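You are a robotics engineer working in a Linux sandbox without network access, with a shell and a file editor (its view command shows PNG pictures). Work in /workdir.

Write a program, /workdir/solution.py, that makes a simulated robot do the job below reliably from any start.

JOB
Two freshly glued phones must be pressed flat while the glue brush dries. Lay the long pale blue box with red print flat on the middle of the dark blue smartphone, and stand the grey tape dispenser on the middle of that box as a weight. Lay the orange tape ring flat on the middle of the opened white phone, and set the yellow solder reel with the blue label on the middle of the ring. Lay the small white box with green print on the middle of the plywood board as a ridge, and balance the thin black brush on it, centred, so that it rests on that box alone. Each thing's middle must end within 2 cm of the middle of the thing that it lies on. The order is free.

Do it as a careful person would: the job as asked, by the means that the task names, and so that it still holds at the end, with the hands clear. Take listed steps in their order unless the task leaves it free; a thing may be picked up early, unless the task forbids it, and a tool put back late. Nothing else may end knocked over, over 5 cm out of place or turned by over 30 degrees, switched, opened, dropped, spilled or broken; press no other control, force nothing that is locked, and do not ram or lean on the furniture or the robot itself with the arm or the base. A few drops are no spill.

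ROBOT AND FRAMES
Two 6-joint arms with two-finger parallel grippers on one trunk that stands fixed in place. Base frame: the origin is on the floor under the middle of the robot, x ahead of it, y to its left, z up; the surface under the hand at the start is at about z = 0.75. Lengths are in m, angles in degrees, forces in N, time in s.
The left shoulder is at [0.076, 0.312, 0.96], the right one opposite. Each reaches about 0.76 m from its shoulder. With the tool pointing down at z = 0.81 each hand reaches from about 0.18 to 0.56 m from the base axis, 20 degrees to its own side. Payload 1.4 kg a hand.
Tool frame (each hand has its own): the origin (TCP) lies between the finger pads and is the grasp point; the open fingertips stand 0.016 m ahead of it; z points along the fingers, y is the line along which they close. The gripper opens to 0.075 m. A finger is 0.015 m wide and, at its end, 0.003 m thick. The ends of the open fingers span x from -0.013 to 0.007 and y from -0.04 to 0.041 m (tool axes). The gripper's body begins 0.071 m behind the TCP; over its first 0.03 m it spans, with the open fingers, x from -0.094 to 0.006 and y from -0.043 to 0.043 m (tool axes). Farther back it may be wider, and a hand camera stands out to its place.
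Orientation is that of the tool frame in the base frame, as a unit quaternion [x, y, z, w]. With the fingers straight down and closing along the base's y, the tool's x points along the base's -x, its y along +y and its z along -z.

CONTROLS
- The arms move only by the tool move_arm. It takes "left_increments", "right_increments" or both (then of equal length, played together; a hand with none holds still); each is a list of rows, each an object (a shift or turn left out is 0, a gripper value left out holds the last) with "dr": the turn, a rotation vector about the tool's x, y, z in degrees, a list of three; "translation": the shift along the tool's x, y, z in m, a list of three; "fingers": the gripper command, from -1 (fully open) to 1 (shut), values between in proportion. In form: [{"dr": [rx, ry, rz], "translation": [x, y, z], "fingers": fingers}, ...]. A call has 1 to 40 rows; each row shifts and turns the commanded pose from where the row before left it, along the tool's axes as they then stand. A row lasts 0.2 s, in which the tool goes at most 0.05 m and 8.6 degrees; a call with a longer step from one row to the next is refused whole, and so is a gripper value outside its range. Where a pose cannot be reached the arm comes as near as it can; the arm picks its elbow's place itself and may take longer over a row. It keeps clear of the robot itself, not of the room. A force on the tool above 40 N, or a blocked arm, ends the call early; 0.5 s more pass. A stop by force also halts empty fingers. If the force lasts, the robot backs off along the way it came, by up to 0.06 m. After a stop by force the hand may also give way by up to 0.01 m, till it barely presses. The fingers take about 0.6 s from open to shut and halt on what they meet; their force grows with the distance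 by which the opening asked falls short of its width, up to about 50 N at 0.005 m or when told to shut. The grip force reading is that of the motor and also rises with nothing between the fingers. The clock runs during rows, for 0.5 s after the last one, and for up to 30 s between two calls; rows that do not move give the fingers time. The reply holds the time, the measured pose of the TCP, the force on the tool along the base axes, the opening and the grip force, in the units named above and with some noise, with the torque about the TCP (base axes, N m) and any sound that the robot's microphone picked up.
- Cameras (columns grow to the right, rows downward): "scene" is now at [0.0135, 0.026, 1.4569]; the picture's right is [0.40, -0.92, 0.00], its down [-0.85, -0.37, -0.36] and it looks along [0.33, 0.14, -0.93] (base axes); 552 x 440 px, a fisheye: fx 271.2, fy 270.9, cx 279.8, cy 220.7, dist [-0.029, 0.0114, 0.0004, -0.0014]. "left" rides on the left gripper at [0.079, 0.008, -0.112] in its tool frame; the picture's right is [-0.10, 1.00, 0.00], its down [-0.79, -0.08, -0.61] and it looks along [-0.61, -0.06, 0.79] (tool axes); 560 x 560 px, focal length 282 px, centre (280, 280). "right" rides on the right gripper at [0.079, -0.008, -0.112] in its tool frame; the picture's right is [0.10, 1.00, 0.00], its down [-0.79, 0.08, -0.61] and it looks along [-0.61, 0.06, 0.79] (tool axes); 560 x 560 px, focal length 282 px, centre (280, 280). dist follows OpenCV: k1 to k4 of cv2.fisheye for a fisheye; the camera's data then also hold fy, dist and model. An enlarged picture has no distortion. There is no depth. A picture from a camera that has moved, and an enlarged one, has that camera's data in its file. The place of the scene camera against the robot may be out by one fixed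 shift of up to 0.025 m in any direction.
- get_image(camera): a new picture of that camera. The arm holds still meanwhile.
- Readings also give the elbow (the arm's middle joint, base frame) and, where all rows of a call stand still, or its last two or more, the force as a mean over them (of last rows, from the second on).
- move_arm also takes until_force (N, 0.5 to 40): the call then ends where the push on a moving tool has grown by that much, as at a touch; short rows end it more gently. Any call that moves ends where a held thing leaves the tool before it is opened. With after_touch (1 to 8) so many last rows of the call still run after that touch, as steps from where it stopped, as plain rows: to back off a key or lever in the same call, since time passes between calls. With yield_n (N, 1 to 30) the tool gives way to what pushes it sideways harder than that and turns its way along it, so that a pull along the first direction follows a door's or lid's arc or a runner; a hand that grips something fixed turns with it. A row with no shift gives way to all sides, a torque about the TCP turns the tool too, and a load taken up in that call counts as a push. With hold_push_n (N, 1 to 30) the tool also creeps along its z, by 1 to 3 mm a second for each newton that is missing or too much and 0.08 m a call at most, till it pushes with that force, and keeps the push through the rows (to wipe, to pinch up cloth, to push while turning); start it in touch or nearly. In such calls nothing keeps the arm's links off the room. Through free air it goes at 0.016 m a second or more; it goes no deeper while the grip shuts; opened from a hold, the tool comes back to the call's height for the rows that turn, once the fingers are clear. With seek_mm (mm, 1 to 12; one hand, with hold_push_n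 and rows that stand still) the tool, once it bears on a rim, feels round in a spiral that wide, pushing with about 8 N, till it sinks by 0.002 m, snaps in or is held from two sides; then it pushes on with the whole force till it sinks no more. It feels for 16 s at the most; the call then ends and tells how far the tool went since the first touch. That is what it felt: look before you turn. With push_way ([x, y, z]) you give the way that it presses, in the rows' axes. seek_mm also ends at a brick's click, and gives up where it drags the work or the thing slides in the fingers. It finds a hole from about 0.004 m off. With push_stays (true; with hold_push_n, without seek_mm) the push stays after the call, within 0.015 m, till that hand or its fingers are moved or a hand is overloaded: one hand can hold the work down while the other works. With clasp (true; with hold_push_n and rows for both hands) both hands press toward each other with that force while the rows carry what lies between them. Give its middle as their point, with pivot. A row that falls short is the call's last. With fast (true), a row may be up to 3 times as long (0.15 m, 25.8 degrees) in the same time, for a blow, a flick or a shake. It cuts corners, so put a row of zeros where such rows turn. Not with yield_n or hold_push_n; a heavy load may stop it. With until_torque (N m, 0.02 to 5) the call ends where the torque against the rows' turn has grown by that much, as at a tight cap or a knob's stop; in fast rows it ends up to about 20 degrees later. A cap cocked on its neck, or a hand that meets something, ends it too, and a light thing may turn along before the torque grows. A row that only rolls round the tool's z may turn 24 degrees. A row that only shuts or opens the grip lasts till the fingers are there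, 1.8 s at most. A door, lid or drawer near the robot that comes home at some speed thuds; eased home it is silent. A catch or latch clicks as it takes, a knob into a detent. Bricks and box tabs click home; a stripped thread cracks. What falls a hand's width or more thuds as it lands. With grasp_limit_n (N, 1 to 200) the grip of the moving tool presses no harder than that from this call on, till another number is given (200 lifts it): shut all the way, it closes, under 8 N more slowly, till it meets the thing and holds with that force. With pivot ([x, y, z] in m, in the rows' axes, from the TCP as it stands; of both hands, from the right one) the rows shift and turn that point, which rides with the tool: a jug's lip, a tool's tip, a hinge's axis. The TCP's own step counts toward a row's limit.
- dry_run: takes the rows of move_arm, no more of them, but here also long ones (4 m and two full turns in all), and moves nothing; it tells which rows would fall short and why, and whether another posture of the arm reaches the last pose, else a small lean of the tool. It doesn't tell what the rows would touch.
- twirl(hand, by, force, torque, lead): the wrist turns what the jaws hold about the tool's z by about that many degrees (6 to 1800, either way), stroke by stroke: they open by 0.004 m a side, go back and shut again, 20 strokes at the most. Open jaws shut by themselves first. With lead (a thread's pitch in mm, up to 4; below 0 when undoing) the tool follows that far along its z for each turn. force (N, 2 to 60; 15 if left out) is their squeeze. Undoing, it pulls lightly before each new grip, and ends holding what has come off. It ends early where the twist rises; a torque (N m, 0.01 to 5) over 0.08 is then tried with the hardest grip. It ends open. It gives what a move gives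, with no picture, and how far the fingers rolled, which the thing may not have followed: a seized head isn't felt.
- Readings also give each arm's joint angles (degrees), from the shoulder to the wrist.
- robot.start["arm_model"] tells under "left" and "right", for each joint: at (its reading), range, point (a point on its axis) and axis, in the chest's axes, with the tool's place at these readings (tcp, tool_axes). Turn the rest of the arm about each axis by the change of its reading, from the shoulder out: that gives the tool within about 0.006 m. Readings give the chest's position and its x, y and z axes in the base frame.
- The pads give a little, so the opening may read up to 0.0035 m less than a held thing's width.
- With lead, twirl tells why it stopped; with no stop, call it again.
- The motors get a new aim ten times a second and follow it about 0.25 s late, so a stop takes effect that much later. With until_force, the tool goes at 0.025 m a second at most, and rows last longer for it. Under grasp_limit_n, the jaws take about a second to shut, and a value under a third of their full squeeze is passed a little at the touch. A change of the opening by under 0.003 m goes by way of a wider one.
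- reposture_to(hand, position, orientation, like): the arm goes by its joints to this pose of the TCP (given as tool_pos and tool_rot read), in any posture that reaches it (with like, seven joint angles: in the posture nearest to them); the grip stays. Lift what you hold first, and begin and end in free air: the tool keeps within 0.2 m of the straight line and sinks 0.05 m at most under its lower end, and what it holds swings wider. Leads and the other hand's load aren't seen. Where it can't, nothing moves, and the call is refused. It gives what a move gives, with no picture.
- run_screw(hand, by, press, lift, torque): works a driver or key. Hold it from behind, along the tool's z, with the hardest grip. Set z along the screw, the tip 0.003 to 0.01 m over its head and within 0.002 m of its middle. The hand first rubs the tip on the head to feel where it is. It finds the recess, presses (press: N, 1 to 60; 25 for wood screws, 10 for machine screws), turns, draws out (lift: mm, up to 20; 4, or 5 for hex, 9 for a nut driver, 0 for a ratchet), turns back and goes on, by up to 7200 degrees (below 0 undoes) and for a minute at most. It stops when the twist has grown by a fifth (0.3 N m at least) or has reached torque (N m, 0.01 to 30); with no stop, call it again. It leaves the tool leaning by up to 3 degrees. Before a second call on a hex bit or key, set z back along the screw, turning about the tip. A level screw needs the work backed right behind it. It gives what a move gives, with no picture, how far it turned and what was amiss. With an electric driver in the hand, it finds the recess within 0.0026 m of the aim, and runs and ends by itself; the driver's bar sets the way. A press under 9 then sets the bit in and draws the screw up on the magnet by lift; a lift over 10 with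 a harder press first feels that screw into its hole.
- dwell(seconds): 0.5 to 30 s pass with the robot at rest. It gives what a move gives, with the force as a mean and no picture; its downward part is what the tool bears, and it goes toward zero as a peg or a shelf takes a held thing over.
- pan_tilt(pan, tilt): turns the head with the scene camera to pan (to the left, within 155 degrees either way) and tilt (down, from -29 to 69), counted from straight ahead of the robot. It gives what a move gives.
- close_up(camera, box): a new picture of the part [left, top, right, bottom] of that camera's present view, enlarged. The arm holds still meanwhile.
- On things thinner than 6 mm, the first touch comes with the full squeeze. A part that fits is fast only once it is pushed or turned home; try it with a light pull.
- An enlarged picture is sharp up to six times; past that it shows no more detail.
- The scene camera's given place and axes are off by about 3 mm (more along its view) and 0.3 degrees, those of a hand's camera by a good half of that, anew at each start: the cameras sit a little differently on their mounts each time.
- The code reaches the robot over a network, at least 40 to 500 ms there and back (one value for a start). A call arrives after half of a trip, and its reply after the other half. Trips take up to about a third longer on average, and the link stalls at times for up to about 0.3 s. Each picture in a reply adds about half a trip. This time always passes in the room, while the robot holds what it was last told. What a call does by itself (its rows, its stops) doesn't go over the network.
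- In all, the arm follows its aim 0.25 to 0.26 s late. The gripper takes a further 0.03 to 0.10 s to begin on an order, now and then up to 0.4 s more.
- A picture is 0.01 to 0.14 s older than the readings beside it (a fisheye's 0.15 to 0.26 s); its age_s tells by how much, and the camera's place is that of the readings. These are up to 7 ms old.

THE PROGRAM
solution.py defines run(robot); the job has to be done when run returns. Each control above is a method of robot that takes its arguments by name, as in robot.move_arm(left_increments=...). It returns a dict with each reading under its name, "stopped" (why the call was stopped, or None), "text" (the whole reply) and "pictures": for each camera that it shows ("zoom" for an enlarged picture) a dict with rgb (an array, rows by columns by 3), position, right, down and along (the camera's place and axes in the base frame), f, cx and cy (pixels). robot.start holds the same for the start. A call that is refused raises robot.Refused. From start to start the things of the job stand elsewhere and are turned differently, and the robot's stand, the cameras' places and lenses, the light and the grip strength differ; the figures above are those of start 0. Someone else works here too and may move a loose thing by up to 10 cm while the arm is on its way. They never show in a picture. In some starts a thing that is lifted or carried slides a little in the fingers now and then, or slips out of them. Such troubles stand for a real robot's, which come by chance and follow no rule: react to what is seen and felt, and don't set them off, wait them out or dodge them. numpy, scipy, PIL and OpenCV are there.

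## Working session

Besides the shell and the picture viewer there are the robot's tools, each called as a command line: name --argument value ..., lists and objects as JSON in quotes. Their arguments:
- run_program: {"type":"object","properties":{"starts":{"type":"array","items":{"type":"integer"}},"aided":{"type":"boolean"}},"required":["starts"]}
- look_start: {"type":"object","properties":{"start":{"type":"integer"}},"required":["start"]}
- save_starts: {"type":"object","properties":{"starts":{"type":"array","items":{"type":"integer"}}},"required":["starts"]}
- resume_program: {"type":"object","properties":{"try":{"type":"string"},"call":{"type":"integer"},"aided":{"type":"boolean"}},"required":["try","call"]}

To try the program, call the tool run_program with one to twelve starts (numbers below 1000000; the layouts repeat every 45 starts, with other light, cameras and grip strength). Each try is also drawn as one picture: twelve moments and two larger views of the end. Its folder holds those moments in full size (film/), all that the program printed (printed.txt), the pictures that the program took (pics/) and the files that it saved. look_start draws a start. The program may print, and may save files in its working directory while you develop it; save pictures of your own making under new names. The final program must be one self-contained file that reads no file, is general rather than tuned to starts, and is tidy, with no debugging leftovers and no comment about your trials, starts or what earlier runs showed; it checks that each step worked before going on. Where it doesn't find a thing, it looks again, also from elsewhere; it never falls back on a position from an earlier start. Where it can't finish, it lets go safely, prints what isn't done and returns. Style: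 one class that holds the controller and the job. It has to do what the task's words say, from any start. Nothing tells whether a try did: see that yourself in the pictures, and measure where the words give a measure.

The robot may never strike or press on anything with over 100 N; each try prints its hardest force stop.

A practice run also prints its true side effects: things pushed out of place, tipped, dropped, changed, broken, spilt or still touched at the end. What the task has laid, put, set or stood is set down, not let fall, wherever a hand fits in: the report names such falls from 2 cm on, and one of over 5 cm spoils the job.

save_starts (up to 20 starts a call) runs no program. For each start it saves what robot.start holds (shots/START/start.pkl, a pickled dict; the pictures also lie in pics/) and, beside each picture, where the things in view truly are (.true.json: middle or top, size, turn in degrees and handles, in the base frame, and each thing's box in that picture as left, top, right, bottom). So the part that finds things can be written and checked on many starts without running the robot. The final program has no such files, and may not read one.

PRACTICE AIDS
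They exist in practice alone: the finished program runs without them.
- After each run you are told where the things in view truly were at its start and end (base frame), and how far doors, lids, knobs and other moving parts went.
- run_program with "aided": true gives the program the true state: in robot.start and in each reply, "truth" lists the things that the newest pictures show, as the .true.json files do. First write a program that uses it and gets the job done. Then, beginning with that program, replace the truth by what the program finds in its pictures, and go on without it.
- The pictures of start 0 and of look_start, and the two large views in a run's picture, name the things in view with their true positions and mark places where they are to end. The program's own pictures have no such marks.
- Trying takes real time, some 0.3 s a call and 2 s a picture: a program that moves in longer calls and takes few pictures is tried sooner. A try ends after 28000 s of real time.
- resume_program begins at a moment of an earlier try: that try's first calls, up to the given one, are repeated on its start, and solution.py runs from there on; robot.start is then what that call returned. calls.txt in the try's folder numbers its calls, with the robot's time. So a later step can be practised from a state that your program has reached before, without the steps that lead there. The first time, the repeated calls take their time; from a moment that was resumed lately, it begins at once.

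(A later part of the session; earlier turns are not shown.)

```bash
cd /workdir; ls; ls dev runs; wc -l dev/main.py; sed -n 1,420p dev/main.py
```

```text
__pycache__
cache
dev
pics
runs
shots
solution.py
start0
dev:
base.py
build.sh
cache.py
cal.pkl
col.py
data.py
dbg.py
ed.py
kin.py
m.png
m2.png
main.py
main_v1.py
meas.py
mkviews.py
mock.py
mont.py
ov.py
p1.py
reg.py
reg2.py
rep.py
t1.py
t2.py
t3.py
t4.py
t5.py
t6.py
t7.py
tab.py
tab2.py
x_ring.py

runs:
002_start1
005_start0
006_start0
007_start0
007_start13
007_start4
007_start8
008_start101
008_start102
008_start106
008_start111
008_start118
008_start120
008_start126
008_start129
008_start130
008_start131
008_start92
008_start96
009_start3
009_start4
010_start4
011_start136
011_start137
011_start138
011_start140
011_start142
011_start144
012_start0
012_start137
012_start6
013_start0
013_start41
013_start8
1082 dev/main.py
"""Weigh down two freshly glued phones and balance the glue brush on a ridge.

The head camera maps the table top from above and finds the things on it by their shape and
colours. The arms' own readings are off by degrees, so each hand learns its true pose by matching
its camera's picture with that map. The things are then carried one by one, and the table is
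looked over again after each, until every thing lies on the middle of the one it belongs on.

A thing's place is [x, y, height of its underside, yaw]. A hand's pose is [x, y, z, heading, tilt,
bank]: the fingers close across the heading, lean toward it by the tilt and to its left by the bank.
"""
import itertools

import cv2
import numpy as np
from scipy.optimize import least_squares
from scipy.spatial.transform import Rotation

# What goes on what, in the preferred order.
JOB = {"ring": "white phone", "reel": "ring", "white box": "board", "brush": "white box",
       "blue box": "smartphone", "dispenser": "blue box"}

# The map shows the table's plane at 1 mm a pixel, with x upward and y to the left.
TABLE = 0.75
MAP_CORNER = np.array([0.92, 0.64])
MAP_SHAPE = (800, 1260)
PIXEL = 0.001
TILES_X, TILES_Y = ((0.22, 0.5), (0.5, 0.86)), ((-0.19, 0.19), (-0.52, -0.19), (0.19, 0.56))
MEAN_COLOUR = np.array([138, 100, 90], np.float32)
# Matching a hand's picture with the map: coarseness, half a patch and its reach in pixels, tolerance.
STAGES = ((2, 12, 26, 0.002), (1, 16, 14, 0.001), (1, 14, 4, 0.0006))

# Ranges of brightness, of (R - G) / (R + G + B), of (G - B) / (R + G + B) and, if it matters, of grain.
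COLOURS = {
    "white": ((135, 999), (-0.06, 0.04), (-0.06, 0.045)),
    "pale": ((95, 999), (-0.06, 0.055), (-0.06, 0.085)),
    "grey": ((45, 235), (-0.04, 0.055), (-0.04, 0.035)),
    "black": ((24, 108), (-0.035, 0.04), (-0.035, 0.022), (-1, 0.13)),
    "bristles": ((45, 999), (-0.015, 0.07), (0.012, 0.1), (0.18, 9)),
    "red": ((0, 190), (0.17, 1), (-0.09, 0.06)),
    "green": ((50, 215), (-1, -0.02), (0.085, 1)),
    "navy": ((15, 150), (-0.15, 0.03), (-1, -0.04)),
    "blue": ((55, 235), (-1, -0.015), (-1, -0.035)),
    "yellow": ((45, 230), (-0.02, 0.15), (0.11, 1)),
    "orange": ((30, 210), (0.17, 0.5), (0.125, 1)),
    "amber": ((70, 235), (0.055, 0.5), (0.055, 1)),
    "cream": ((135, 999), (-0.05, 0.075), (0.02, 0.17)),
    "brown": ((55, 140), (0.12, 0.23), (0.05, 0.12)),
}

# Sizes in mm, in the thing's own axes (x along it, z up from its underside).
# paint: (colour, share of the region that shows it, region); a region is a block
#   (x0, x1, y0, y1, z0, z1) or a band round the axis (r0, r1, z0, z1).
# lines: further sharp edges, as (x, y, z) corners; circles: the like, as (r, z).
# walls: the height of its upright sides, where that is not its whole height.
THINGS = {
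    "dispenser": dict(
        size=(150, 58, 72), walls=0,
        paint=[("cream", 0.7, (-48, -12, -6, 6, 67, 71)), ("cream", 0.85, (10, 60, -6, 6, 58, 63)),
               ("grey", 0.8, (68, 73, 13, 25, 52, 53)), ("grey", 0.8, (68, 73, -25, -13, 52, 53)),
               ("grey", 0.55, (-70, 60, -26, 26, 5, 25))],
        lines=[[(-72, 27 * s, 24), (-60, 27 * s, 42), (-35, 27 * s, 52), (20, 27 * s, 33), (40, 27 * s, 34),
                (56, 27 * s, 53), (74, 27 * s, 53)] for s in (-1, 1)]
        + [[(-53, 9.5 * s, 62), (-40, 9.5 * s, 70), (-24, 9.5 * s, 72), (70, 9.5 * s, 55)] for s in (-1, 1)]
        + [[(75, -25, 53), (75, 25, 53)]]),
    "reel": dict(
        size=(52, 52, 26), round=True, circles=[(23, 26)],
        paint=[("blue", 0.65, (8, 21, 26, 26)), ("yellow", 0.7, (24, 25, 26, 26)),
               ("white", 0.75, (-16, -8, -12, 12, 26, 26))]),
    "blue box": dict(
        size=(120, 50, 24), lines=[[(-58, -18, 24), (58, -18, 24)]],
        paint=[("white", 0.75, (-57, -2, -14, 23, 24, 24)), ("white", 0.95, (2, 22, -14, 23, 24, 24)),
               ("red", 0.9, (29, 46, 0, 12, 24, 24)), ("red", 0.6, (-50, -31, 1, 10, 24, 24))]),
    "white box": dict(
        size=(100, 40, 30), lines=[[(-48, -15, 30), (48, -15, 30)]],
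        paint=[("white", 0.7, (-47, -2, -12, 18, 30, 30)), ("white", 0.95, (2, 18, -12, 18, 30, 30)),
               ("green", 0.9, (24, 38, 0, 9, 30, 30)), ("green", 0.7, (-45, 45, -19, -16, 30, 30))]),
    "smartphone": dict(
        size=(158, 76, 9), walls=7,
        paint=[("navy", 0.9, (-73, 0, -32, 32, 9, 9)), ("navy", 0.9, (0, 73, -32, 32, 9, 9))]),
    "white phone": dict(
        size=(142, 72, 7),
        paint=[("grey", 0.85, (-56, 0, -20, 20, 6, 6)), ("grey", 0.85, (18, 36, -20, 20, 6, 6)),
               ("amber", 0.5, (10, 15, -22, 4, 6, 6)), ("not amber", 0.85, (42, 65, -28, 28, 5, 5)),
               ("pale", 0.8, (-62, 62, 34.5, 35.5, 6, 6)), ("pale", 0.8, (-62, 62, -35.5, -34.5, 6, 6))]),
    "board": dict(
        size=(266, 108, 9),
        paint=[("brown", 0.85, (-126, -30, -48, 48, 9, 9)), ("brown", 0.85, (30, 126, -48, 48, 9, 9))]),
    "ring": dict(
        size=(52, 52, 12), round=True, circles=[(17.5, 12)],
        paint=[("amber", 0.85, (19, 25, 12, 12)), ("orange", 0.35, (26, 26, 2, 9)),
               ("orange", 0.3, (17.5, 17.5, 2, 9))]),
    "brush": dict(
        size=(140, 10, 16), walls=5,
        paint=[("black", 0.9, (-27, 20, -2, 2, 3, 5)), ("black", 0.9, (20, 67, -2, 2, 3, 5)),
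               ("bristles", 0.9, (-66, -37, -3, 3, 12, 16)),
               ("not black", 0.7, (-30, 70, 9, 13, 3, 3)), ("not black", 0.7, (-30, 70, -13, -9, 3, 3))]),
}
# Matches (colours + 1.5 edges) at which a thing is still there, newly found, and beyond doubt.
STILL_THERE, FOUND, CERTAIN = 1.05, 1.3, 1.45

# How each thing is gripped. tips: heights of the fingertips over its underside; shifts: distances
# from its middle, along it (both in mm, best first); squeeze in N; tilt: the most, in degrees;
# turn: its yaw on its support, in degrees, and how much that matters; weight in N;
# near: the miss, in mm, beyond which it is worth placing again.
GRIPS = {
    "ring": dict(tips=(1,), shifts=(0,), squeeze=20, tilt=45, turn=(0, 0), weight=0, near=9),
    "reel": dict(tips=(3,), shifts=(0,), squeeze=25, tilt=45, turn=(0, 0), weight=1, near=8),
    "white box": dict(tips=(6, 12), shifts=(0, -18, 18), squeeze=20, tilt=40, turn=(0, 0), weight=0, near=9),
    "brush": dict(tips=(0,), shifts=(0, 15, 30), squeeze=20, tilt=40, turn=(90, 1), weight=0, near=9),
    "blue box": dict(tips=(5, 11), shifts=(0, -20, 20), squeeze=20, tilt=45, turn=(0, 0.6), weight=0, near=9),
    "dispenser": dict(tips=(13, 18), shifts=(0,), squeeze=200, tilt=45, turn=(0, 1), weight=6, near=13),
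}
REEL_TAIL = 0.007  # the reel's loose wire end shifts its middle off its axis

# The arms: where they swivel, and their links from the shoulder to the fingers.
ARM_BASES = {"left": np.array([0.06, 0.3, 0.96]), "right": np.array([0.06, -0.3, 0.96])}
SHOULDER_OUT, UPPER_ARM, FOREARM, ELBOW_OFFSET, WRIST_LINK = 0.02, 0.264, 0.2522, np.radians(13.76), 0.074
WRIST_TO_TCP = np.array([0.044, 0, 0.1663])
DOWN = np.diag([-1.0, 1.0, -1.0])
SAG = 0.002  # how far a stretched arm sinks, and draws in, for each newton that it bears
PARKED = {"left": np.array([0.22, 0.48, 1.0, 0.5, 0, 0]), "right": np.array([0.24, -0.36, 1.0, -0.2, 0, 0])}
EASY_REACH = 0.61  # from an arm's base
RIGHTMOST = -0.49  # for a wrist; a wall stands at the table's right end

# The gripper in its own axes. A finger's sections, as (z, front x, back x, thickness).
FINGER = ((0.016, 0.007, -0.008, 0.003), (0.0, 0.009, -0.014, 0.008), (-0.02, 0.011, -0.027, 0.015),
          (-0.04, 0.013, -0.041, 0.024), (-0.062, 0.015, -0.056, 0.034))
FINGERTIP = np.array([0.003, 0, 0.016])
WIDEST = 0.075
RAIL_ROW = 372  # a hand's picture shows only the gripper from this row on


class PhonePress:
    """The controller and the job."""

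    def __init__(self, robot):
        self.robot = robot
        self.state = robot.start
        self.places = {}
        self.homes = {}
        self.errors = {hand: np.zeros(6) for hand in ARM_BASES}
        self.registered_at = {}
        self.held = None
        self.tile_boxes = []
        self.camera_drop = 0.0
        self.table_view = None
        self.table_detail = {}
        self.clutter = np.zeros(MAP_SHAPE, bool)
        self.tries = dict.fromkeys(JOB, 0)
        self.placings = dict.fromkeys(JOB, 0)
        self.troubles = (RuntimeError, cv2.error, robot.Refused)

    # ------------------------------------------------------------------ geometry

    @staticmethod
    def turn(yaw):
        return Rotation.from_euler("z", yaw).as_matrix()

    @staticmethod
    def way(heading):
        return np.stack([np.cos(heading), np.sin(heading)], -1)

    @staticmethod
    def wrap(angle):
        return (angle + np.pi) % (2 * np.pi) - np.pi

    @staticmethod
    def size(name):
        return np.array(THINGS[name]["size"]) / 1000

    def top(self, name):
        return self.places[name][2] + self.size(name)[2]

    def put(self, points, place):
        """Points of a thing's own frame, in the base frame."""
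        return points @ self.turn(place[3]).T + place[:3]

    @staticmethod
    def circle(radius, z, count=40):
        angles = np.linspace(0, 2 * np.pi, count + 1)
        return np.c_[radius * np.cos(angles), radius * np.sin(angles), np.full(count + 1, z)]

    def outline(self, name, z):
        """The closed outline of a thing's footprint, at a height of its own frame."""
        a, b = self.size(name)[:2] / 2
        if THINGS[name].get("round"):
            return self.circle(a, z)
        return np.array([(a, b, z), (-a, b, z), (-a, -b, z), (a, -b, z), (a, b, z)])

    def hull(self, name, grown):
        """Points that enclose a thing where it is, with a margin."""
        if THINGS[name].get("walls") == 0:
            upper = np.concatenate(THINGS[name]["lines"]) / 1000
        else:
            upper = self.outline(name, self.size(name)[2])
        points = np.r_[self.outline(name, 0), upper][:, None] + self.circle(grown, 0, 8)
        return self.put(points.reshape(-1, 3), self.places[name])

    def covers(self, name, point):
        """Whether a thing's footprint holds the point."""
        outline = self.put(self.outline(name, 0), self.places[name])[:, :2].astype(np.float32)
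        return cv2.pointPolygonTest(outline, (float(point[0]), float(point[1])), False) > 0

    def load(self, name):
        """The things that lie over this one, highest first."""
        over = [other for other, place in self.places.items()
                if other != name and place[2] > self.top(name) - 0.002 and self.covers(name, place)]
        return sorted(over, key=self.top, reverse=True)

    def carrier(self, place):
        """The thing on which something in this place lies, or None."""
        return next((name for name in self.places
                     if abs(self.top(name) - place[2]) < 0.002 and self.covers(name, place)), None)

    # ------------------------------------------------------------------ pictures

    @staticmethod
    def camera_axes(picture):
        return np.array([picture["right"], picture["down"], picture["along"]])

    def project(self, picture, points):
        x, y, z = self.camera_axes(picture) @ (np.asarray(points) - picture["position"]).T
        if "dist" in picture:
            off = np.hypot(x, y) + 1e-9
            angle = np.arctan2(off, z)
            z = off / (angle * np.polyval([*picture["dist"][::-1], 1], angle ** 2))
        return np.c_[picture["cx"] + picture["f"] * x / z, picture["cy"] + picture["f"] * y / z]

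    def sights(self, picture, pixels):
        """The unit lines of sight through pixels of a picture without distortion."""
        rays = np.c_[pixels - (picture["cx"], picture["cy"]), np.full(len(pixels), picture["f"])]
        return rays @ self.camera_axes(picture) / np.linalg.norm(rays, axis=1, keepdims=True)

    @staticmethod
    def along_sight(eye, points, z):
        """Where the lines of sight through the points meet a height."""
        return eye + (points - eye) * (eye[2] - z) / np.maximum(eye[2] - points[..., 2:3], 0.002)

    def on_map(self, eye, points):
        """The rows and columns of the map in which points appear from the eye."""
        return (MAP_CORNER - self.along_sight(eye, points, TABLE)[..., :2]) / PIXEL

    @staticmethod
    def fill(image, columns_rows, value):
        cv2.fillConvexPoly(image, cv2.convexHull(np.round(columns_rows).astype(np.int32, order="C")), value)

    @staticmethod
    def lens(picture):
        return np.array([[picture["f"], 0, picture["cx"] - 0.5], [0, picture["f"], picture["cy"] - 0.5], [0, 0, 1]])

    def flatten(self, picture):
        """A picture laid on the table's plane, and the part of the map that it shows."""
        plane = np.array([[0, -PIXEL, MAP_CORNER[0]], [-PIXEL, 0, MAP_CORNER[1]], [0, 0, TABLE]])
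        plane[:, 2] -= picture["position"]
        warp = self.lens(picture) @ self.camera_axes(picture) @ plane
        free = picture.get("free", np.ones(picture["rgb"].shape[:2], np.uint8))
        rgb, shown = (cv2.warpPerspective(image, warp, MAP_SHAPE[::-1], flags=cv2.INTER_LINEAR | cv2.WARP_INVERSE_MAP)
                      for image in (picture["rgb"], free))
        rows, columns = np.ogrid[:MAP_SHAPE[0], :MAP_SHAPE[1]]
        ahead = warp[2, 0] * columns + warp[2, 1] * rows + warp[2, 2] > 0
        return rgb.astype(np.float32), (cv2.erode(shown, np.ones((5, 5), np.uint8)) > 0) & ahead

    def mosaic(self, tiles):
        """The head's enlarged pictures joined into one view, evened out in exposure and colour."""
        tiles = [dict(tile, position=np.subtract(tile["position"], (0, 0, self.camera_drop))) for tile in tiles]
        rgb, shown = self.flatten(tiles[0])
        for tile in tiles[1:]:
            part, new = self.flatten(tile)
            rgb[new & ~shown] = part[new & ~shown] * rgb[new & shown].mean(0) / part[new & shown].mean(0)
            shown |= new
        rgb *= MEAN_COLOUR / rgb[100:600, 170:1090].mean((0, 1))
        return self.make_view(rgb, shown, tiles[0]["position"])

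    @staticmethod
    def make_view(rgb, shown, eye):
        """What the finders work on: colour coordinates, grain and the direction of edges."""
        red, green, blue = cv2.split(rgb)
        total = red + green + blue + 10
        smooth = cv2.GaussianBlur(np.log(rgb + 25), (0, 0), 0.8)
        down, right = (cv2.Sobel(smooth, cv2.CV_32F, *way, scale=1 / 8) for way in ((0, 1), (1, 0)))
        dd, rr, dr = ((a * b) @ np.ones(3, np.float32) for a, b in ((down, down), (right, right), (down, right)))
        scale = np.sqrt(dd + rr + 1e-6) * (np.sqrt(dd + rr) + 0.15)
        level = np.log(total + 35)
        grain = np.sqrt(np.abs(cv2.blur(level ** 2, (4, 4)) - cv2.blur(level, (4, 4)) ** 2))
        return dict(rgb=rgb, shown=shown, eye=eye, edges=((dd - rr) / scale, 2 * dr / scale), colours={},
                    tones=(total / 3, (red - green) / total, (green - blue) / total, grain))

    def colour(self, view, name):
        """How well each pixel of a view fits a colour, from 0 to 1."""
        if name.startswith("not "):
            return 1 - self.colour(view, name[4:])
        if name not in view["colours"]:
            fits = [np.minimum(tone - low, high - tone) / soft + 0.5
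                    for tone, (low, high), soft in zip(view["tones"], COLOURS[name], (24, 0.025, 0.025, 0.08))]
            view["colours"][name] = np.minimum.reduce(fits).clip(0, 1) * view["shown"]
        return view["colours"][name]

    def bare(self, shown, eye, names):
        """The part of what is shown that the named things leave free, seen from the eye."""
        free = shown.astype(np.float32)
        for name in names:
            self.fill(free, self.on_map(eye, self.hull(name, 0.005))[:, ::-1], 0)
        return free

    # ------------------------------------------------------------------ finding things

    @staticmethod
    def region_points(region):
        """Points spread evenly through a region of THINGS."""
        spread = np.random.default_rng(0).random((120, 3))
        if len(region) == 6:
            return (region[::2] + spread * np.subtract(region[1::2], region[::2])) / 1000
        radius, z = (region[::2] + spread[:, :2] * np.subtract(region[1::2], region[::2])).T
        angle = np.linspace(0, 2 * np.pi, len(spread), endpoint=False)
        return np.c_[radius * np.cos(angle), radius * np.sin(angle), z] / 1000

    def edge_points(self, name, place, eye):
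        """Points on those edges of a thing that face the eye, and the edges' directions."""
        thing = THINGS[name]
        lines = [np.array(line) / 1000 for line in thing.get("lines", [])]
        lines += [self.circle(r / 1000, z / 1000) for r, z in thing.get("circles", [])]
        walls = thing.get("walls", thing["size"][2]) / 1000
        if walls:
            lines.append(self.outline(name, walls))
        own_eye = (eye - place[:3]) @ self.turn(place[3])
        foot = self.outline(name, 0)
        lines += [np.array([a, b]) for a, b in zip(foot, foot[1:]) if np.cross(b - a, own_eye - a)[2] < 0]
        points, ways = [], []
        for line in lines:
            for a, b in zip(line, line[1:]):
                count = max(1, round(np.linalg.norm(b - a) / 0.004))
                points += [a + (b - a) * (i + 0.5) / count for i in range(count)]
                ways += [(b - a) / np.linalg.norm(b - a)] * count
        return np.array(points), np.array(ways)

    def sample(self, view, images, points, places):
        """The images' values at a thing's points (columns), for many places of it (rows)."""
        cos, sin = np.cos(places[:, 3:]), np.sin(places[:, 3:])
        x, y, z = points.T
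        spots = np.stack([cos * x - sin * y, sin * x + cos * y, z + 0 * cos], -1) + places[:, None, :3]
        spots = np.ascontiguousarray(self.on_map(view["eye"], spots)[..., ::-1], np.float32)
        return [cv2.remap(image, spots, None, cv2.INTER_LINEAR) for image in images]

    def match(self, view, name, places, free):
        """How well a thing's colours and edges are seen at places near each other, and how much of it."""
        paints = []
        for colour, share, region in THINGS[name]["paint"]:
            fits, seen = self.sample(view, (self.colour(view, colour), free), self.region_points(region), places)
            doubt = 0.1 * seen.shape[1] * (1 - seen.mean(1)) + 1e-6
            paints.append(((fits * seen).sum(1) / share + 0.7 * doubt) / (seen.sum(1) + doubt))
        paints = np.minimum(paints, 1)
        middle = places.mean(0)
        points, ways = self.edge_points(name, middle, view["eye"])
        start, end = (self.on_map(view["eye"], self.put(p, middle)) for p in (points, points + 0.001 * ways))
        angle = 2 * np.arctan2(*(end - start).T[::-1])
        first, second, seen = self.sample(view, (*view["edges"], free), points, places)
        edges = -((first * np.cos(angle) + second * np.sin(angle)) * seen).sum(1) / (seen.sum(1) + 5)
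        return (paints.min(0) + paints.mean(0)) / 2 + 1.5 * edges, seen.mean(1)

    def fit(self, view, name, guess, steps=(0.002, 0.0005)):
        """The match of a thing at its best place near a guess, the share of it in view, and that place."""
        level = guess[2] + max(0.002, self.size(name)[2] - 0.008)
        hiding = [other for other in self.places if other != name and self.top(other) > level]
        free = self.bare(view["shown"], view["eye"], hiding)
        grid = np.mgrid[-4:5, -4:5, 0:1, -3:4].reshape(4, -1).T
        lever = 0.01 if THINGS[name].get("round") else 0.4 * self.size(name)[0]
        for step in steps:
            places = guess + grid * (step, step, 0, step / lever)
            scores, seen = self.match(view, name, places, free)
            best = np.argmax(scores - step * np.linalg.norm(grid, axis=1))
            guess = places[best]
        return scores[best], seen[best], guess

    def guesses(self, view, name, around):
        """The places where a view shows a thing's colours best; near a given place, if there is one."""
        coarse, layers, eye = 3, [], view["eye"]
        shape = (MAP_SHAPE[1] // coarse, MAP_SHAPE[0] // coarse)
        below_eye = self.on_map(eye, eye * (1, 1, 0))
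        foot = TABLE if around is None else around[2]
        free = self.bare(view["shown"], eye, [self.held["name"]] if self.held else [])
        for colour, share, region in THINGS[name]["paint"]:
            points = self.region_points(region)
            zoom = (eye[2] - TABLE) / max(eye[2] - foot - points[:, 2].mean(), 0.01)
            warp = np.c_[np.eye(2) * coarse * zoom, below_eye[::-1] * (1 - zoom)]
            fits = cv2.blur(np.where(free > 0, self.colour(view, colour) / share, np.float32(0.4)), (coarse, coarse))
            layers.append((points, cv2.warpAffine(fits, warp, shape, flags=cv2.INTER_LINEAR | cv2.WARP_INVERSE_MAP)))
        half = int(self.size(name)[0] * 0.6 / PIXEL / coarse) + 1
        yaws = np.radians(np.arange(0, 360, 30 if THINGS[name].get("round") else 5))
        scores = []
        for yaw in yaws:
            shares = []
            for points, layer in layers:
                kernel = np.zeros((2 * half + 1,) * 2, np.float32)
                cells = (half - (points @ self.turn(yaw).T)[:, :2] / PIXEL / coarse).round().astype(int)
                np.add.at(kernel, tuple(cells.T), 1 / len(cells))
                shares.append(cv2.filter2D(layer, -1, kernel, borderType=cv2.BORDER_CONSTANT))
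            scores.append(np.min(shares, 0).clip(0, 1) + np.mean(np.clip(shares, 0, 1.3), 0))
        best, turns = np.max(scores, 0), np.argmax(scores, 0)
        spots = MAP_CORNER - np.indices(best.shape).transpose(1, 2, 0) * coarse * PIXEL
        if around is not None:
            best[np.linalg.norm(spots - around[:2], axis=2) > 0.14] = 0
        for _ in range(10):
            cell = np.unravel_index(best.argmax(), best.shape)
            yield self.resting(name, np.array([*spots[cell], foot, yaws[turns[cell]]]), eye)
            best[np.linalg.norm(spots - spots[cell], axis=2) < 0.014] = 0

    def resting(self, name, place, eye):
        """A thing's place moved along the line of sight until it rests on what is there."""
        rise = self.size(name)[2] / 2
        middle = place[:3] + (0, 0, rise)
        above = self.load(name) if name in self.places else []
        for other in sorted(self.places, key=self.top, reverse=True):
            spot = self.along_sight(eye, middle, self.top(other) + rise)
            if name in JOB and other not in (name, "brush", *above) and self.covers(other, spot):
                return np.r_[spot[:2], self.top(other), place[3]]
        return np.r_[self.along_sight(eye, middle, TABLE + rise)[:2], TABLE, place[3]]

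    def track(self, view, name):
        """Whether a view shows a thing, or hides too much to tell.
```

```bash
cd /workdir; sed -n 420,760p dev/main.py
```

```text
        Its place follows the head's view of the whole thing; any other view must show a clear move.
        """
        known = self.places[name]
        staying, seen, _ = self.fit(view, name, known, (0.0005,))
        score, _, place = self.fit(view, name, known)
        hidden = seen < 0.35
        if hidden:
            staying = score = STILL_THERE
        if score < CERTAIN and not (hidden and view is self.table_view):
            far_score, far_place = self.search(view, name, known)
            if far_score > max(CERTAIN if hidden else FOUND, score + 0.05):
                score, place = far_score, far_place
        if score > STILL_THERE and (score > staying + 0.25 or view is self.table_view and seen > 0.85):
            self.places[name] = place
        return score >= STILL_THERE

    def search(self, view, name, around=None):
        """The best match for a thing in a view, and its place; less so where it would lie on a stranger."""
        strangers = set(self.places) - {name, JOB.get(name), "board", *(self.load(name) if name in self.places else [])}
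        found = []
        for guess in self.guesses(view, name, around):
            score, seen, place = self.fit(view, name, guess)
            astray = place[2] > TABLE + 0.001 and self.carrier(place) in strangers
            found.append((score * (seen > 0.35) - 0.15 * astray, place))
        return max(found, key=lambda pair: pair[0])

    def find_missing(self, view):
        for name in THINGS:
            if name not in self.places:
                score, place = self.search(view, name)
                if score > FOUND:
                    self.places[name] = place
                    self.homes.setdefault(name, place)

    def head_tiles(self):
        return [self.robot.close_up(camera="scene", box=box)["pictures"]["zoom"] for box in self.tile_boxes]

    def set_up_head(self):
        """Aim the head at the table, and correct its camera's height by the things' known sizes."""
        self.state = self.robot.pan_tilt(pan=0, tilt=55)
        scene = self.robot.get_image(camera="scene")["pictures"]["scene"]
        for ys in TILES_Y:
            for xs in TILES_X:
                corners = self.project(scene, [(x, y, TABLE) for x in xs for y in ys])
                self.tile_boxes.append([int(v) for v in np.r_[corners.min(0), corners.max(0) + 1]])
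        tiles = self.head_tiles()
        view = self.mosaic(tiles)
        self.find_missing(view)
        drops = np.linspace(-0.035, 0.035, 15)
        scores = -(drops / 0.1) ** 2
        for name in {"board", "blue box", "white box"} & set(self.places):
            place = self.places[name]
            for i, drop in enumerate(drops):
                raised = np.r_[self.along_sight(view["eye"], place[:3], place[2] + drop), place[3]]
                scores[i] += self.fit(view, name, raised, (0.0007, 0.0003))[0] * self.size(name)[0] / 0.25
        self.camera_drop = np.average(drops, weights=np.exp((scores - scores.max()) / 0.02))
        for place in self.places.values():
            place[:2] = self.along_sight(view["eye"], place[:3], place[2] + self.camera_drop)[:2]
        return tiles

    def survey(self, tiles):
        """Bring the map and the places of all things up to date."""
        view = self.table_view = self.mosaic(tiles)
        for name in sorted(self.places, key=self.top, reverse=True):
            if not self.track(view, name):
                del self.places[name]
        self.find_missing(view)
        view["bare"] = self.bare(view["shown"], view["eye"], self.places)
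        self.table_detail = {coarse: self.detail(view["rgb"], view["bare"], coarse) for coarse in (1, 2)}
        cold = np.uint8(cv2.blur(view["tones"][1] + view["tones"][2], (4, 4)) * view["bare"] + 1 - view["bare"] < 0.045)
        self.clutter = cv2.morphologyEx(cold, cv2.MORPH_OPEN, np.ones((5, 5), np.uint8)) > 0

    # ------------------------------------------------------------------ where a hand truly is

    @staticmethod
    def detail(rgb, free, coarse):
        """The table's fine pattern without the lighting, where it is free."""
        small = (MAP_SHAPE[1] // coarse, MAP_SHAPE[0] // coarse)
        level = np.log(cv2.resize(rgb, small, interpolation=cv2.INTER_AREA) + 12)
        free = cv2.resize(free, small, interpolation=cv2.INTER_AREA)
        mean = cv2.GaussianBlur(level * free[..., None], (0, 0), 8 / coarse)
        mean /= cv2.GaussianBlur(free, (0, 0), 8 / coarse)[..., None] + 1e-3
        return (cv2.GaussianBlur(level, (0, 0), 0.8) - mean) * free[..., None], free

    def corrected(self, picture, hand, error):
        """A hand's picture with its camera turned about the TCP and shifted by an error of the readings."""
        twist, tcp = Rotation.from_rotvec(error[:3]), self.reading(hand)[0]
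        axes = {key: twist.apply(np.array(picture[key])) for key in ("right", "down", "along")}
        return dict(picture, position=tcp + twist.apply(picture["position"] - tcp) + error[3:], **axes)

    def landmarks(self, picture, coarse, half, reach):
        """Patches of the table in a hand's picture: their pixels, and where the map has them."""
        rgb, shown = self.flatten(picture)
        eye = picture["position"]
        detail, free = self.detail(rgb, self.bare(shown, eye, self.places), coarse)
        known, known_free = self.table_detail[coarse]
        rays = self.sights(picture, np.mgrid[10:560:18, 10:RAIL_ROW:18].reshape(2, -1).T)
        cells = self.on_map(eye, eye + 0.1 * rays[rays[:, 2] < -0.32]) / coarse
        spacing, wide, pairs = round(0.7 * half), half + reach, []
        for i, j in np.unique((cells / spacing).round().astype(int), axis=0) * spacing:
            patch = np.s_[i - half:i + half + 1, j - half:j + half + 1]
            if not (wide <= i < free.shape[0] - wide and wide <= j < free.shape[1] - wide):
                continue
            if free[patch].mean() < 0.8 or known_free[patch].mean() < 0.5:
                continue
            scores = cv2.matchTemplate(known[i - wide:i + wide + 1, j - wide:j + wide + 1], detail[patch],
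                                       cv2.TM_CCOEFF_NORMED)
            a, b = np.unravel_index(scores.argmax(), scores.shape)
            if scores[a, b] > 0.5 and 0 < a < 2 * reach and 0 < b < 2 * reach:
                fine = [(low - high) / (2 * (low - 2 * peak + high) - 1e-9)
                        for low, peak, high in (scores[a - 1:a + 2, b], scores[a, b - 1:b + 2])]
                pairs.append([(i, j), (i + a + fine[0] - reach, j + b + fine[1] - reach)])
        spots = MAP_CORNER - (np.reshape(pairs, (-1, 2, 2)) * coarse + (coarse - 1) / 2) * PIXEL
        seen, mapped = (np.c_[spots[:, k], np.full(len(spots), TABLE)] for k in (0, 1))
        return self.project(picture, seen), mapped

    def register(self, picture, hand, stages):
        """The error of a hand's readings that makes its picture fit the map, after how many landmarks agree."""
        error = before = self.errors[hand]

        def misses(error, pixels, mapped):
            moved = self.corrected(picture, hand, error)
            eye = moved["position"]
            return (self.along_sight(eye, eye + self.sights(moved, pixels), TABLE) - mapped)[:, :2]

        for coarse, half, reach, tolerance in stages:
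            pixels, mapped = self.landmarks(self.corrected(picture, hand, error), coarse, half, reach)
            if len(pixels) < 8:
                continue
            agreed, _, _, kept = cv2.solvePnPRansac(mapped, pixels - 0.5, self.lens(picture), None, iterationsCount=400,
                                                    reprojectionError=3000 * tolerance, flags=cv2.SOLVEPNP_AP3P)
            if agreed and len(kept) >= 7:
                pair = pixels[kept[:, 0]], mapped[kept[:, 0]]
                error = least_squares(
                    lambda e: np.r_[misses(e, *pair).ravel() / tolerance, (e - before) / ([0.06] * 3 + [0.015] * 3)],
                    error, loss="soft_l1", x_scale=0.02).x
        fitting = (np.linalg.norm(misses(error, pixels, mapped), axis=1) < 0.0015).sum()
        return fitting * (fitting > len(pixels) / 2), error

    def hand_picture(self, hand):
        """A picture from a hand's camera, with the gripper masked."""
        picture = dict(self.robot.get_image(camera=hand)["pictures"][hand])
        picture["rgb"] = cv2.GaussianBlur(picture["rgb"], (0, 0), 0.7)
        picture["free"] = free = np.ones(picture["rgb"].shape[:2], np.uint8)
        free[RAIL_ROW:] = 0
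        tcp, axes = self.reading(hand)
        for finger in self.fingers(self.width(hand)):
            corners = self.project(picture, tcp + finger @ axes.T)
            self.fill(free, (corners[:, None] + self.circle(9, 0, 8)[:, :2]).reshape(-1, 2), 0)
        return picture

    def look(self, hand):
        """Learn a hand's true pose from its camera, from higher up if need be, and give its view of the table."""
        for _ in range(3):
            picture = self.hand_picture(hand)
            agreeing, error = max((self.register(picture, hand, stages) for stages in (STAGES, STAGES[1:])),
                                  key=lambda found: found[0])
            if agreeing >= 14:
                self.errors[hand] = error
                self.registered_at[hand] = self.pose(hand)
            if hand in self.registered_at and self.gap(self.pose(hand), self.registered_at[hand]) < 0.1:
                break
            self.go(hand, self.moved(hand, self.pose(hand), 0.04, -0.015), 0.01)
        else:
            raise RuntimeError(f"the {hand} hand's picture does not fit the map")
        self.follow_held()
        picture = self.corrected(picture, hand, self.errors[hand])
        rgb, shown = self.flatten(picture)
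        eye = picture["position"]
        rows, columns = np.ogrid[:MAP_SHAPE[0], :MAP_SHAPE[1]]
        row, column = self.on_map(eye, eye * (1, 1, 0))
        near = np.hypot(rows - row, columns - column) * PIXEL < 3 * (eye[2] - TABLE)
        both = near & (self.bare(shown, eye, self.places) * self.table_view["bare"] > 0)
        if both.any():
            rgb *= np.median((self.table_view["rgb"][both] + 1) / (rgb[both] + 1), axis=0)
        return self.make_view(rgb, shown, eye)

    # ------------------------------------------------------------------ the arms

    def reading(self, hand):
        return np.array(self.state[f"{hand}_tool_pos"]), Rotation.from_quat(self.state[f"{hand}_tool_rot"]).as_matrix()

    def width(self, hand):
        return self.state[f"{hand}_grip_width"]

    @staticmethod
    def axes(poses):
        """The tool's axes at a pose, or at many."""
        return Rotation.from_euler("ZXY", poses[..., [3, 5, 4]] * (1, 1, -1)).as_matrix() @ DOWN

    @staticmethod
    def outward(hand, poses):
        """The headings from an arm's base to places or poses."""
        return np.arctan2(poses[..., 1] - ARM_BASES[hand][1], poses[..., 0] - ARM_BASES[hand][0])

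    @staticmethod
    def distance(hand, place):
        return np.linalg.norm(place[:2] - ARM_BASES[hand][:2])

    def unwound(self, hand, poses):
        """The poses with their headings counted as the wrist rolls, from straight out."""
        out, poses = self.outward(hand, poses), poses.copy()
        poses[..., 3] = out + self.wrap(poses[..., 3] - out)
        return poses

    def pose(self, hand):
        """A hand's true pose."""
        tcp, axes = self.reading(hand)
        turned = Rotation.from_rotvec(self.errors[hand][:3]) * Rotation.from_matrix(axes @ DOWN)
        heading, bank, nod = turned.as_euler("ZXY")
        return self.unwound(hand, np.r_[tcp + self.errors[hand][3:], heading, -nod, bank])

    def as_read(self, hand, poses):
        """What the readings show when a hand is truly at these poses."""
        error = self.errors[hand]
        return poses[..., :3] - error[3:], Rotation.from_rotvec(-error[:3]).as_matrix() @ self.axes(poses)

    def slack(self, hand, poses):
        """How far poses lie within an arm's reach: 1 is ample, below 0 is out of reach."""
        tcp, axes = self.as_read(hand, poses)
        x, y, z = (tcp - axes @ WRIST_TO_TCP - ARM_BASES[hand]).T
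        own = self.turn(-np.arctan2(y, x)) @ axes
        lean, side = np.arctan2(own[:, 0, 2], -own[:, 2, 2]), np.arcsin(own[:, 1, 2].clip(-1, 1))
        roll = np.arctan2(-own[:, 1, 0], own[:, 1, 1])
        out, up = np.hypot(x, y) - WRIST_LINK * np.sin(lean) - SHOULDER_OUT, z + WRIST_LINK * np.cos(lean)
        stretch = np.hypot(out, up)
        bend = np.arccos(np.clip((stretch ** 2 - UPPER_ARM ** 2 - FOREARM ** 2) / (2 * UPPER_ARM * FOREARM), -1, 1))
        shoulder = np.arctan2(out, up) - np.arctan2(FOREARM * np.sin(bend), UPPER_ARM + FOREARM * np.cos(bend))
        pitch = np.pi - lean - shoulder - bend - ELBOW_OFFSET
        joints = np.radians([86, 86, 115]) - np.abs(np.c_[pitch, side, roll])
        to_wall = ARM_BASES[hand][1] + y - RIGHTMOST
        return np.c_[joints / 0.2, (0.512 - stretch) / 0.02, (out - 0.09) / 0.05, to_wall / 0.05].min(1)

    def command(self, hand, rows, **options):
        self.state = self.robot.move_arm(**{f"{hand}_increments": rows}, **options)
        self.follow_held()
        if self.state["stopped"]:
            raise RuntimeError(f"the {hand} arm stopped: {self.state['stopped']}")

    def step_to(self, hand, poses, pace):
        """One call that takes a hand through the poses, by at most `pace` a row."""
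        tcp, axes = self.reading(hand)
        rows = []
        for next_tcp, next_axes in zip(*self.as_read(hand, poses)):
            twist = Rotation.from_matrix(axes.T @ next_axes).as_rotvec()
            count = int(max(np.linalg.norm(next_tcp - tcp) / pace, np.linalg.norm(twist) / 0.13)) + 1
            for _ in range(count):
                shift = axes.T @ (next_tcp - tcp) / count
                rows.append({"translation": shift.tolist(), "dr": np.degrees(twist / count).tolist()})
                axes = axes @ Rotation.from_rotvec(twist / count).as_matrix()
            tcp = next_tcp
        for first in range(0, len(rows), 40):
            self.command(hand, rows[first:first + 40])

    def go(self, hand, goal, within=0.004, pace=0.025):
        """Move a hand straight to a pose, in stages that each make up for the soft joints' lag."""
        start, goal = self.pose(hand), self.unwound(hand, goal)
        stages = int(max(np.linalg.norm((goal - start)[:3]) / (6 * pace), abs(goal - start)[3] / 0.9)) + 1
        for poses in np.split(np.linspace(start, goal, 3 * stages + 1)[1:], stages):
            self.step_to(hand, poses, pace)
        for _ in range(3):
            if self.gap(self.pose(hand), goal) < within:
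                break
            self.step_to(hand, goal[None], pace)

    def gap(self, pose, other):
        """How far two poses are apart, with a turn counted as its swing at 4 cm."""
        return max(np.linalg.norm((pose - other)[:3]), 0.04 * np.abs(self.wrap(pose - other)[3:]).max())

    def moved(self, hand, poses, up=0.0, out=0.0):
        """Poses shifted upward, and outward from an arm's base."""
        poses = poses.copy()
        poses[..., :2] += out * self.way(self.outward(hand, poses))
        poses[..., 2] += up
        return poses

    def set_fingers(self, hand, opening, **options):
        self.command(hand, [{"fingers": 1 - 2 * opening / WIDEST}, {}], **options)

    # ------------------------------------------------------------------ keeping clear

    @staticmethod
    def fingers(opening):
        """Points on the two fingers, in the tool's axes."""
        return [np.array([(x, side * (opening / 2 + y), z) for z, front, back, thick in FINGER
                          for x in (front, back) for y in (0, thick)]) for side in (-1, 1)]

    def gripper_points(self, opening):
        """Points on the whole gripper; those of its body and camera with a margin."""
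        body = np.mgrid[-0.1:0.012:5j, -0.05:0.05:5j, -0.17:-0.065:3j].reshape(3, -1).T
        camera = np.mgrid[0.045:0.097:3j, -0.026:0.026:3j, -0.13:-0.096:2j].reshape(3, -1).T
        return np.concatenate([*self.fingers(opening), body, camera])

    def heights(self, grown, without):
        """A map of how high the things stand."""
        slices = []
        for name in set(self.places) - {without}:
            hull = self.hull(name, grown)
            levels = np.unique(hull[:, 2])
            slices += [(high, hull[hull[:, 2] >= low, :2]) for low, high in zip(levels, levels[1:])]
        heights = np.full(MAP_SHAPE, TABLE, np.float32)
        for height, points in sorted(slices, key=lambda piece: piece[0]):
            self.fill(heights, ((MAP_CORNER - points) / PIXEL)[:, ::-1], height)
        return heights

    @staticmethod
    def height_at(heights, spots):
        cells = ((MAP_CORNER - spots[..., :2]) / PIXEL).astype(int).clip(0, np.subtract(MAP_SHAPE, 1))
        return heights[cells[..., 0], cells[..., 1]]

    def headroom(self, poses, points, heights):
        """The least height of tool points over the things, at each pose."""
        spots = poses[:, None, :3] + points @ self.axes(poses).transpose(0, 2, 1)
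        return (spots[..., 2] - self.height_at(heights, spots)).min(1)

    def travel(self, hand, goal, within=0.004):
        """Take a hand to a pose, over or round the things between, as low as is safe."""
        start, goal = self.pose(hand), self.unwound(hand, goal)
        name = self.held["name"] if self.held else None
        points = self.gripper_points(self.width(hand))
        if name:
            a, b = self.size(name)[:2] / 2
            underside = self.put(np.mgrid[-a:a:7j, -b:b:3j, 0:0:1j].reshape(3, -1).T, self.places[name])
            points = np.r_[points, (underside - start[:3]) @ self.axes(start)]
        heights = self.heights(0.012, name)
        far = np.linalg.norm((goal - start)[:2])
        margin = np.interp(far, (0.02, 0.15), (0.006, 0.018 if name else 0.035))
        aside = self.way(np.arctan2(*(goal - start)[1::-1]) + np.pi / 2)
        routes = []
        for detour in (0, -0.05, 0.05, -0.1, 0.1) if name and far > 0.1 else (0,):
            via = (start + goal) / 2 + np.r_[aside * detour, 0, 0, 0, 0]
            path = np.r_[np.linspace(start, via, 15), np.linspace(via, goal, 15)]
            lacking = margin - self.headroom(path, points, heights)
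            level = (path[:, 2] + lacking).max() if lacking.max() > 0.003 else TABLE
            path[:, 2] = np.maximum(path[:, 2], level)
            cost = level + 0.2 * abs(detour) + (self.slack(hand, path).min() < 0)
            routes.append((cost, path[[0, 15, -1] if detour else [0, -1]]))
        pace = 0.025 if name else 0.04
        for corner in min(routes, key=lambda route: route[0])[1]:
            if min(self.gap(corner, self.pose(hand)), self.gap(corner, goal)) > 0.003:
```

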